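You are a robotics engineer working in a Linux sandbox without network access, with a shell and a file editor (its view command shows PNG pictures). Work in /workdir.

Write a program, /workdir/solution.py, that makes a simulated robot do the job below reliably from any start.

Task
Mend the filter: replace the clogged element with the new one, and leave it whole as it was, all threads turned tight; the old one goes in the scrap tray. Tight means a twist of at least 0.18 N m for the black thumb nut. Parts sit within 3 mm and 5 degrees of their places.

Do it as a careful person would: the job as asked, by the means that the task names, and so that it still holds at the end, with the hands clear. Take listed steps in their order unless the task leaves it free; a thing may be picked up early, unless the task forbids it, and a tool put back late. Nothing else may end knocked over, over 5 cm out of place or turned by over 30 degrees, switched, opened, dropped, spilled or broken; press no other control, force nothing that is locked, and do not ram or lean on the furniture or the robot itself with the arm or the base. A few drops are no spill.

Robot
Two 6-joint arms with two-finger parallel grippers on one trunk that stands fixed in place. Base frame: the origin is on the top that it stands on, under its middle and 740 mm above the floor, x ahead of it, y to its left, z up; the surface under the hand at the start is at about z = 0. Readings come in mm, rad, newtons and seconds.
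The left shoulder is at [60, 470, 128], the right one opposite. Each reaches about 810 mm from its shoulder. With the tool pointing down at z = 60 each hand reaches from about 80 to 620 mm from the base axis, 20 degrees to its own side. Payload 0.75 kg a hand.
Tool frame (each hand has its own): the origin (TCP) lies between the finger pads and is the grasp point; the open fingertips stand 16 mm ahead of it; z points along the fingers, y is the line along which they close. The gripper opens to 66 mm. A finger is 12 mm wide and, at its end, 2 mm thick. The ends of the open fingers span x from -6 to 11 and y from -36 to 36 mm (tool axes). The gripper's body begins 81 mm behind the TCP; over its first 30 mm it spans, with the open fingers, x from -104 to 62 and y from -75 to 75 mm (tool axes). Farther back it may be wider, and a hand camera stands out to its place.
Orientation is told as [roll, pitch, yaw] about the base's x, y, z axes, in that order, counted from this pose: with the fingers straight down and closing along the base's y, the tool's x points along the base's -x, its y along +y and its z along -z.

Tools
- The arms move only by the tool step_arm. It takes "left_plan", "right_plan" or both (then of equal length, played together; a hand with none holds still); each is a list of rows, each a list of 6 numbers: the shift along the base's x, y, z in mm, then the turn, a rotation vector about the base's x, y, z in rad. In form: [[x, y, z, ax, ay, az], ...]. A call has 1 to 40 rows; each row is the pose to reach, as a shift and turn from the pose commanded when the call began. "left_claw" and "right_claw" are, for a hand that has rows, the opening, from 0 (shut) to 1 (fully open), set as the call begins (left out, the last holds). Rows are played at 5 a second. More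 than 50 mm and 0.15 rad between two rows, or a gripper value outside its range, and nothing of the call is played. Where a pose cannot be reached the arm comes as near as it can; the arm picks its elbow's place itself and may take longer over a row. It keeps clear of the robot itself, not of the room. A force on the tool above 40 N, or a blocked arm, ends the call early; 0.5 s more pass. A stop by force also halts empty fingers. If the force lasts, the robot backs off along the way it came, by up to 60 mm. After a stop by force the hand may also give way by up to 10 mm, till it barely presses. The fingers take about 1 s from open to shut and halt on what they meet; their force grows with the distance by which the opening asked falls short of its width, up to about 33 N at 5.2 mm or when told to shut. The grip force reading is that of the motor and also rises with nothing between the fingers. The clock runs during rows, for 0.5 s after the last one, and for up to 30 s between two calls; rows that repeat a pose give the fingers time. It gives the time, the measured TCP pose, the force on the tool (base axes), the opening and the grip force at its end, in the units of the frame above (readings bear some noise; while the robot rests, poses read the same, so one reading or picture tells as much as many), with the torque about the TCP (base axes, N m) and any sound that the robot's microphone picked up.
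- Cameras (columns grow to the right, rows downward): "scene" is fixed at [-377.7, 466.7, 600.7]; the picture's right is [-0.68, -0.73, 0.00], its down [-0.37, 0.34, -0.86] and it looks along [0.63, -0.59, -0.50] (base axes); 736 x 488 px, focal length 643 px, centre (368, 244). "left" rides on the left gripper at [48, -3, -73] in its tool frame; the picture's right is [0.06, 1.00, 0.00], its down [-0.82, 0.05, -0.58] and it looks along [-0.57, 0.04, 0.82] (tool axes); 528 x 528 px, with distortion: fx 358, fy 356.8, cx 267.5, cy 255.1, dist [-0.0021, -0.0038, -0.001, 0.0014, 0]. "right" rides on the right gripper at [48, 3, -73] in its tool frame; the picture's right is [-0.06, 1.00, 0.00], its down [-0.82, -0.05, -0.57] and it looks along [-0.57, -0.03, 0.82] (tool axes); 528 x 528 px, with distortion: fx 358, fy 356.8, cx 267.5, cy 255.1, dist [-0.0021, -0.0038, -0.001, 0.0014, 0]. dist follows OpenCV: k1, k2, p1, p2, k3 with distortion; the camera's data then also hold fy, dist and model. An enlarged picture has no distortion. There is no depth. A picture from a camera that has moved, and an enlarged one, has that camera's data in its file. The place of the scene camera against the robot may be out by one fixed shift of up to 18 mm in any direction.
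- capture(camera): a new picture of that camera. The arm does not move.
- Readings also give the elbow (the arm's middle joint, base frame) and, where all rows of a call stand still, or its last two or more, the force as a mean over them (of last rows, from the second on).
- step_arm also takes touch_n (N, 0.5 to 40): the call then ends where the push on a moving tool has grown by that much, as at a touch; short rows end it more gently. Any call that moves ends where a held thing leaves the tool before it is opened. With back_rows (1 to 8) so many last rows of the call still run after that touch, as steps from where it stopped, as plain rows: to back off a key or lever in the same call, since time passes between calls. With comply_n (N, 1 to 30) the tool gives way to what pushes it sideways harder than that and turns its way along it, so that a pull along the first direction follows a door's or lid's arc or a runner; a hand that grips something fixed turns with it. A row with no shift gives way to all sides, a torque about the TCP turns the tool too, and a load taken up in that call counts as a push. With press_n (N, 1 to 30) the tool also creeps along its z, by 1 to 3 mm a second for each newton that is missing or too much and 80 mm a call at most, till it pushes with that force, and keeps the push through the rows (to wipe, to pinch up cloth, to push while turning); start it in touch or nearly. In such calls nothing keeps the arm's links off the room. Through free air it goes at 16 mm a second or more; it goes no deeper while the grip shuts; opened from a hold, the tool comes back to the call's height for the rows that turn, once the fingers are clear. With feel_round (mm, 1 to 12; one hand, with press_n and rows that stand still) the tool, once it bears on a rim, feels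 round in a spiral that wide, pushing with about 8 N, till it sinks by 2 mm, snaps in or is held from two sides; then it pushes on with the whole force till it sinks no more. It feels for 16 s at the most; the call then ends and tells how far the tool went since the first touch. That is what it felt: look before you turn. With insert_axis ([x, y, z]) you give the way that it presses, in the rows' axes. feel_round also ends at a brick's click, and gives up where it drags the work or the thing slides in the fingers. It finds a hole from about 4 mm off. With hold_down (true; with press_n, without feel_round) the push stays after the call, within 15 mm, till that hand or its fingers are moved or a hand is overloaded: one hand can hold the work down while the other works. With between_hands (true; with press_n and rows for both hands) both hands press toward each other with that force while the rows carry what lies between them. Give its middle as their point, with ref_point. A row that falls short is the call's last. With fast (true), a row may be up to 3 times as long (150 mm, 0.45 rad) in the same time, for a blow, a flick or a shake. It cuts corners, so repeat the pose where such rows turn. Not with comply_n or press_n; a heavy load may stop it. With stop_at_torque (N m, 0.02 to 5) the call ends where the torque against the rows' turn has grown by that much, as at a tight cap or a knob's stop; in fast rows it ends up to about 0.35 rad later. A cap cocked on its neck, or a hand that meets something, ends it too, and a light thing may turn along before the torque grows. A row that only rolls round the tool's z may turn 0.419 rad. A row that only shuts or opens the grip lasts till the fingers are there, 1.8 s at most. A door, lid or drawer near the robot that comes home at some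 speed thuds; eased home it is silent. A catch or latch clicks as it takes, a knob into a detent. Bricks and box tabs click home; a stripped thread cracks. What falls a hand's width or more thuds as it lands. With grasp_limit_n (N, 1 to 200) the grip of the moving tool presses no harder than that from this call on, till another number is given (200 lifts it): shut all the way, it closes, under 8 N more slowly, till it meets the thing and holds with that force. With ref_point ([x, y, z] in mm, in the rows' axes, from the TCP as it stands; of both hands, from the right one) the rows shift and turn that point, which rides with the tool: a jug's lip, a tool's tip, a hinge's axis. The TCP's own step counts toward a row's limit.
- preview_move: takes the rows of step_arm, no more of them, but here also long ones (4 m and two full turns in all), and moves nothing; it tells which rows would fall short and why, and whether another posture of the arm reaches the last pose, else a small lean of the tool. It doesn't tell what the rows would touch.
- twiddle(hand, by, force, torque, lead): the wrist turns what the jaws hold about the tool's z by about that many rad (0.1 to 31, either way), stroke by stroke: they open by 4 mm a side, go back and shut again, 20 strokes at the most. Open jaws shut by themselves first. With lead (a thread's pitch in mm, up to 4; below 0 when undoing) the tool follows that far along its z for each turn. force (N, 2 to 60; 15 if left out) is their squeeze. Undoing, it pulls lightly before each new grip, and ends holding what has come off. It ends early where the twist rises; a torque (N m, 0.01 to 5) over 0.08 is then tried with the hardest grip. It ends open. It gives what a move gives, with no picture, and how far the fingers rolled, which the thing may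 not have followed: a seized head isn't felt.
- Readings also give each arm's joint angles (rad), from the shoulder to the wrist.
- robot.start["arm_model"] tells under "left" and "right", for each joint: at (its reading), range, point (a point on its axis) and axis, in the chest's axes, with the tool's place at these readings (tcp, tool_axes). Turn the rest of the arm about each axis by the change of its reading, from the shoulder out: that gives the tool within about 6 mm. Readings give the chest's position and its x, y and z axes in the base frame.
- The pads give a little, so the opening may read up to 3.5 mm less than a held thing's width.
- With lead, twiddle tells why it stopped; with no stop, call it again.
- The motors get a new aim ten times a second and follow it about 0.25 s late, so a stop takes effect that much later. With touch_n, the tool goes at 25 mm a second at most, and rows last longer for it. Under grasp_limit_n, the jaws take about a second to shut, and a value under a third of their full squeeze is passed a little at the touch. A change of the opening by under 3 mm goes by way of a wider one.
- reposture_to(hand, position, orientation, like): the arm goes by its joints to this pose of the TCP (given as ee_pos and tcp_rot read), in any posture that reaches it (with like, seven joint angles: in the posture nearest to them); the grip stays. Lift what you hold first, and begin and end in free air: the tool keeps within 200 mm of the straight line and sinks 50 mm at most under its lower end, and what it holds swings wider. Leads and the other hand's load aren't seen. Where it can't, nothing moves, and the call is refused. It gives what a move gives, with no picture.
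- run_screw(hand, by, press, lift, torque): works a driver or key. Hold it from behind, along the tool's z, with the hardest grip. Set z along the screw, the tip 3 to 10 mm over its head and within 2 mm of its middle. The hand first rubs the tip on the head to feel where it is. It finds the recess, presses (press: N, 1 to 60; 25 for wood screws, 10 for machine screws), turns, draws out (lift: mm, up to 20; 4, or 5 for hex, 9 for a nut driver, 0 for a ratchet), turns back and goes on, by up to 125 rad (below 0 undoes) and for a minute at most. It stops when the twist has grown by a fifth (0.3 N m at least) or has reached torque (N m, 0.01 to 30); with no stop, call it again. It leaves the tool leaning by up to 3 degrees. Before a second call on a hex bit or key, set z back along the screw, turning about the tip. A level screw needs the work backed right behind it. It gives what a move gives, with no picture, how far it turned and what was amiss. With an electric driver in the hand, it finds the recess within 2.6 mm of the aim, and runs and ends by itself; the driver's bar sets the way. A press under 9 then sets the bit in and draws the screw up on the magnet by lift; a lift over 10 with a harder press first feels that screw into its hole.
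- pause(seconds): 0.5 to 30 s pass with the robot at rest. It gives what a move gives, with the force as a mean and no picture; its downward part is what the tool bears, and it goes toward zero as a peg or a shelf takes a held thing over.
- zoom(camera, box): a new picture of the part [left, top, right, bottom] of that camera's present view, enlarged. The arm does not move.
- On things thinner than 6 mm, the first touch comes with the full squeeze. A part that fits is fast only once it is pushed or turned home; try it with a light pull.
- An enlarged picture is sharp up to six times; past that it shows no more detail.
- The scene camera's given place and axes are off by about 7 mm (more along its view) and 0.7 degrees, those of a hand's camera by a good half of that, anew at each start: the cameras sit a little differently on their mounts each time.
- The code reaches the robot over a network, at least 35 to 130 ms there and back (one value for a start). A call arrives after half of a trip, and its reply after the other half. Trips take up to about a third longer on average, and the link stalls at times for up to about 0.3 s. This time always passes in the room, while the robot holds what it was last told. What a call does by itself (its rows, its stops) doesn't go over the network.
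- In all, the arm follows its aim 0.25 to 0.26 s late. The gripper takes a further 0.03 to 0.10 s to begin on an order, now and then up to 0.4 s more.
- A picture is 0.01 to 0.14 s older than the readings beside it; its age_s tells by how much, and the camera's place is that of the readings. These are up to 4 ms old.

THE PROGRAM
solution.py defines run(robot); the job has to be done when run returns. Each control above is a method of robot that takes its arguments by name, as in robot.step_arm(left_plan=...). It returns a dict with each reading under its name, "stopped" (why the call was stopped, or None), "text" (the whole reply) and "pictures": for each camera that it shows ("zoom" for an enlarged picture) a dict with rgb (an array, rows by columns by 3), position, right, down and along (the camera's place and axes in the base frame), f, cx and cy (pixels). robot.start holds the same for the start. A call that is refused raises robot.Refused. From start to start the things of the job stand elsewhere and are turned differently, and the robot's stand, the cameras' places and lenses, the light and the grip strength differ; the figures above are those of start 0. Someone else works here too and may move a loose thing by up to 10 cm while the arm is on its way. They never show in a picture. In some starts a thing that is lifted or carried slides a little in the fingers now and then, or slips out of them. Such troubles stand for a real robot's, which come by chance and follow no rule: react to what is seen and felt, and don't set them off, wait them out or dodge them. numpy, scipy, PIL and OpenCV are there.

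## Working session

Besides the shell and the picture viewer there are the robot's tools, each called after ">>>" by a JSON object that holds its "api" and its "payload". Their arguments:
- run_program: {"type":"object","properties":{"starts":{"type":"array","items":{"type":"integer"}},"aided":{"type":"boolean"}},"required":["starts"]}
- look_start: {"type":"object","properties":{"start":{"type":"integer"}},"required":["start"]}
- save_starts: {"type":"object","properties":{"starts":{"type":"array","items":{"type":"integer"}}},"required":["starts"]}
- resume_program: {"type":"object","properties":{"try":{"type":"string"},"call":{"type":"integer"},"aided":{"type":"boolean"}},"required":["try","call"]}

Start 0 reads:
t: 0.0
left_ee_pos: [268.1, 105.6, 284.0]
left_tcp_rot: [0.012, 0.009, -0.005]
left_ft_force: [-0.1, 0.0, 0.4]
left_moment: [0.0, 0.0, -0.01]
left_opening: 65.9
left_gripper_force: 0.1
left_joint angles: [1.051, 0.257, 0.0, 1.042, 0.002, 1.859, 1.045]
left_elbow: [129.2, 353.6, 405.0]
right_ee_pos: [300.6, -185.6, 284.7]
right_tcp_rot: [-0.013, 0.009, 0.003]
right_ft_force: [1.0, 0.6, -0.2]
right_moment: [0.04, -0.03, 0.01]
right_opening: 65.9
right_gripper_force: 0.1
right_joint angles: [0.869, 0.075, 0.0, 1.288, 0.0, 1.792, 0.864]
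right_elbow: [113.2, -408.5, 422.7]
chest position: [-0.1, 0.1, 128.0]
chest axes: [[1.0, -0.0004, 0.0], [0.0004, 1.0, 0.0], [0.0, 0.0, 1.0]]
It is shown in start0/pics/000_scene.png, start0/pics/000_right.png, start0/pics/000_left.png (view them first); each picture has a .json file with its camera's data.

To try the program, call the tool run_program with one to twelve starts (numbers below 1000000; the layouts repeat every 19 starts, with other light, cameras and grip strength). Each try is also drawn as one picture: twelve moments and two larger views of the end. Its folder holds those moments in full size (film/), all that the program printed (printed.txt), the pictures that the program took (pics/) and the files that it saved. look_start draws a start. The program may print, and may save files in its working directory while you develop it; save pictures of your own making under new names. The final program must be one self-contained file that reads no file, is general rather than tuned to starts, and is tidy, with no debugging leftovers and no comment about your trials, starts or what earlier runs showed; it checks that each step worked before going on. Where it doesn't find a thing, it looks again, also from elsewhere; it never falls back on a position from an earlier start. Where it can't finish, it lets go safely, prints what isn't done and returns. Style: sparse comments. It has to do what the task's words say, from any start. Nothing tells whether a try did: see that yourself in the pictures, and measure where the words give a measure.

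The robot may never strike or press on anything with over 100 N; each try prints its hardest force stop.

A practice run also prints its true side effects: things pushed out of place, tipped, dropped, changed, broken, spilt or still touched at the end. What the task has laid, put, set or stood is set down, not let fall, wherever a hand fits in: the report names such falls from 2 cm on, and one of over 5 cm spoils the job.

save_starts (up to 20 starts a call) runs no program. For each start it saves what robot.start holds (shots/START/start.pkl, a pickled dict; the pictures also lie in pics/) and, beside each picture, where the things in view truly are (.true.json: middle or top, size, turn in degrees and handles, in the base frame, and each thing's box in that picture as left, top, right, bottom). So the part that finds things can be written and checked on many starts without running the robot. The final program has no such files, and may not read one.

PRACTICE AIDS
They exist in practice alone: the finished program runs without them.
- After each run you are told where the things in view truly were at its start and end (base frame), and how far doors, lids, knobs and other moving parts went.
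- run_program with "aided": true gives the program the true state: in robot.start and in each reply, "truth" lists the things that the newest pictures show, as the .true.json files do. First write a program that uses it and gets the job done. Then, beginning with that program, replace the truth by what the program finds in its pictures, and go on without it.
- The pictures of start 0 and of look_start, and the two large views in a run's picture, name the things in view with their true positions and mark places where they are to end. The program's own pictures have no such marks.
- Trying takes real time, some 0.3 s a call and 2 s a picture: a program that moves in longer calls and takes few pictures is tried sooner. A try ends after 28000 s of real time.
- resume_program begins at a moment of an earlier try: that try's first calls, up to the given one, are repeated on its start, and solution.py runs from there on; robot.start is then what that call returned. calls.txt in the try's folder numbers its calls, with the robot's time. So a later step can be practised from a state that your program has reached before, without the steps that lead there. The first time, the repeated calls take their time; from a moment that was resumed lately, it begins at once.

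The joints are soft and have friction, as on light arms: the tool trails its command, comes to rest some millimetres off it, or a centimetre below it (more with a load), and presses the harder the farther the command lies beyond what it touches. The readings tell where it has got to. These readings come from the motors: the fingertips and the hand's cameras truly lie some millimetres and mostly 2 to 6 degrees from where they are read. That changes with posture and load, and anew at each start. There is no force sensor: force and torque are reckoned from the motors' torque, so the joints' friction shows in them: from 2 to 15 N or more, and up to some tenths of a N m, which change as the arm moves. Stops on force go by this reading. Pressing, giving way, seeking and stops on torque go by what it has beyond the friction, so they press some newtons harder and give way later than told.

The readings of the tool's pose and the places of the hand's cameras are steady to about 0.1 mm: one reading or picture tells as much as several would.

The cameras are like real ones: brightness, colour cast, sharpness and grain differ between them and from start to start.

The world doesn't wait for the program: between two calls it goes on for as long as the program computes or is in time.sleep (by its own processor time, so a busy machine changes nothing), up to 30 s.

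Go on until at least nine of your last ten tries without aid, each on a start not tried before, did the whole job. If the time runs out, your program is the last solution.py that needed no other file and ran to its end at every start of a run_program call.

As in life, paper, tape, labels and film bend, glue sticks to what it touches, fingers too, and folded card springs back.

```bash
cd /workdir; ls -laR . | head -50; cat start0/pics/*.json; nproc; free -g; python3 --version; pip list 2>/dev/null
```

```text
.:
total 16
drwxr-xr-x  4 agent agent 4096 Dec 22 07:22 .
drwxr-xr-x 22 root  root  4096 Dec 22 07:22 ..
drwxr-xr-x  2 agent agent 4096 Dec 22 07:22 pics
drwxr-xr-x  3 agent agent 4096 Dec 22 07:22 start0

./pics:
total 8
drwxr-xr-x 2 agent agent 4096 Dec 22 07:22 .
drwxr-xr-x 4 agent agent 4096 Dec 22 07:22 ..

./start0:
total 12
drwxr-xr-x 3 agent agent 4096 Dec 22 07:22 .
drwxr-xr-x 4 agent agent 4096 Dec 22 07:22 ..
drwxr-xr-x 2 agent agent 4096 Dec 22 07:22 pics

./start0/pics:
total 1100
drwxr-xr-x 2 agent agent   4096 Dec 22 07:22 .
drwxr-xr-x 3 agent agent   4096 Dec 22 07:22 ..
-rw-r--r-- 1 agent agent    273 Jan  1  1970 000_left.json
-rw-r--r-- 1 agent agent 302114 Jan  1  1970 000_left.png
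-rw-r--r-- 1 agent agent    276 Jan  1  1970 000_right.json
-rw-r--r-- 1 agent agent 339064 Jan  1  1970 000_right.png
-rw-r--r-- 1 agent agent    197 Jan  1  1970 000_scene.json
-rw-r--r-- 1 agent agent 461674 Jan  1  1970 000_scene.png
{"position": [220.5, 102.7, 357.6], "right": [-0.055, 0.9984, 0.0122], "down": [0.8214, 0.0384, 0.5691], "along": [0.5678, 0.0413, -0.8222], "f": 358.0, "cx": 267.5, "cy": 255.1, "fy": 356.8, "dist": [-0.0021, -0.0038, -0.001, 0.0014, 0], "model": "radial", "age_s": 0.038}{"position": [252.8, -182.0, 357.9], "right": [0.0557, 0.9984, -0.0134], "down": [0.822, -0.0382, 0.5683], "along": [0.5669, -0.0427, -0.8227], "f": 358.0, "cx": 267.5, "cy": 255.1, "fy": 356.8, "dist": [-0.0021, -0.0038, -0.001, 0.0014, 0], "model": "radial", "age_s": 0.043}{"position": [-377.7, 466.7, 600.7], "right": [-0.6797, -0.7335, 0.0], "down": [-0.3694, 0.3423, -0.8639], "along": [0.6337, -0.5872, -0.5037], "f": 643.3, "cx": 368.0, "cy": 244.0, "age_s": 0.056}2
               total        used        free      shared  buff/cache   available
Mem:               3           0           3           0           0           3
Swap:              0           0           0
Python 3.13.15
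```

View /workdir/start0/pics/000_scene.png

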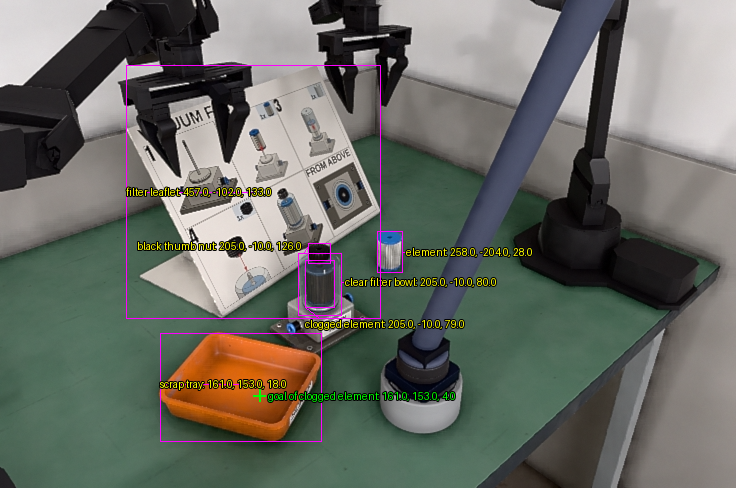

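View /workdir/start0/pics/000_right.png

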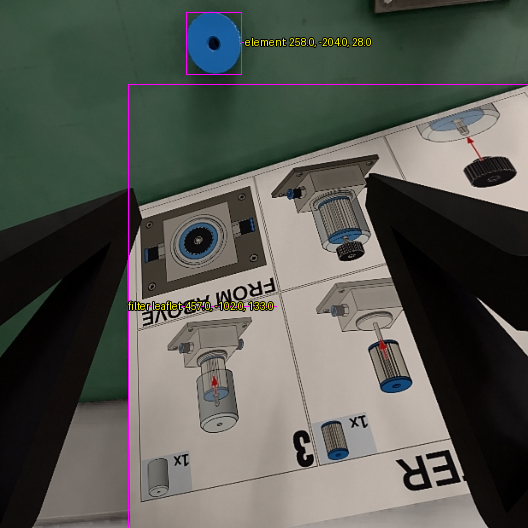

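View /workdir/start0/pics/000_left.png

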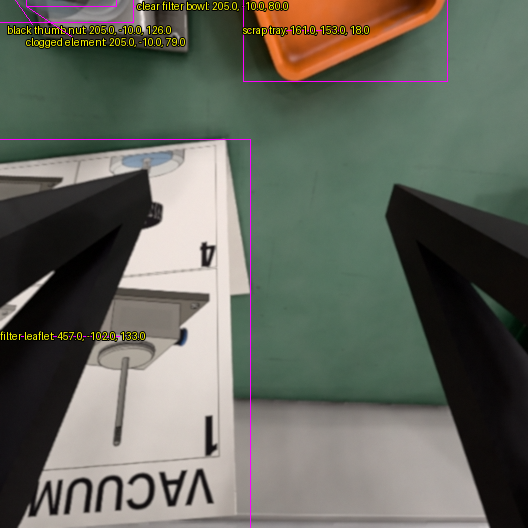

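>>> {"api": "save_starts", "payload": {"starts": [0,1,2,3,4,5,6,7,8,9,10,11,12,13,14,15,16,17,18]}}

```text
shots/0: start.pkl, pics/000_scene.true.json, pics/000_right.true.json, pics/000_left.true.json
shots/1: start.pkl, pics/000_scene.true.json, pics/000_right.true.json, pics/000_left.true.json
shots/2: start.pkl, pics/000_scene.true.json, pics/000_right.true.json, pics/000_left.true.json
shots/3: start.pkl, pics/000_scene.true.json, pics/000_right.true.json, pics/000_left.true.json
shots/4: start.pkl, pics/000_scene.true.json, pics/000_right.true.json, pics/000_left.true.json
shots/5: start.pkl, pics/000_scene.true.json, pics/000_right.true.json, pics/000_left.true.json
shots/6: start.pkl, pics/000_scene.true.json, pics/000_right.true.json, pics/000_left.true.json
shots/7: start.pkl, pics/000_scene.true.json, pics/000_right.true.json, pics/000_left.true.json
shots/8: start.pkl, pics/000_scene.true.json, pics/000_right.true.json, pics/000_left.true.json
shots/9: start.pkl, pics/000_scene.true.json, pics/000_right.true.json, pics/000_left.true.json
shots/10: start.pkl, pics/000_scene.true.json, pics/000_right.true.json, pics/000_left.true.json
shots/11: start.pkl, pics/000_scene.true.json, pics/000_right.true.json, pics/000_left.true.json
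shots/12: start.pkl, pics/000_scene.true.json, pics/000_right.true.json, pics/000_left.true.json
shots/13: start.pkl, pics/000_scene.true.json, pics/000_right.true.json, pics/000_left.true.json
shots/14: start.pkl, pics/000_scene.true.json, pics/000_right.true.json, pics/000_left.true.json
shots/15: start.pkl, pics/000_scene.true.json, pics/000_right.true.json, pics/000_left.true.json
shots/16: start.pkl, pics/000_scene.true.json, pics/000_right.true.json, pics/000_left.true.json
shots/17: start.pkl, pics/000_scene.true.json, pics/000_right.true.json, pics/000_left.true.json
shots/18: start.pkl, pics/000_scene.true.json, pics/000_right.true.json, pics/000_left.true.json
```

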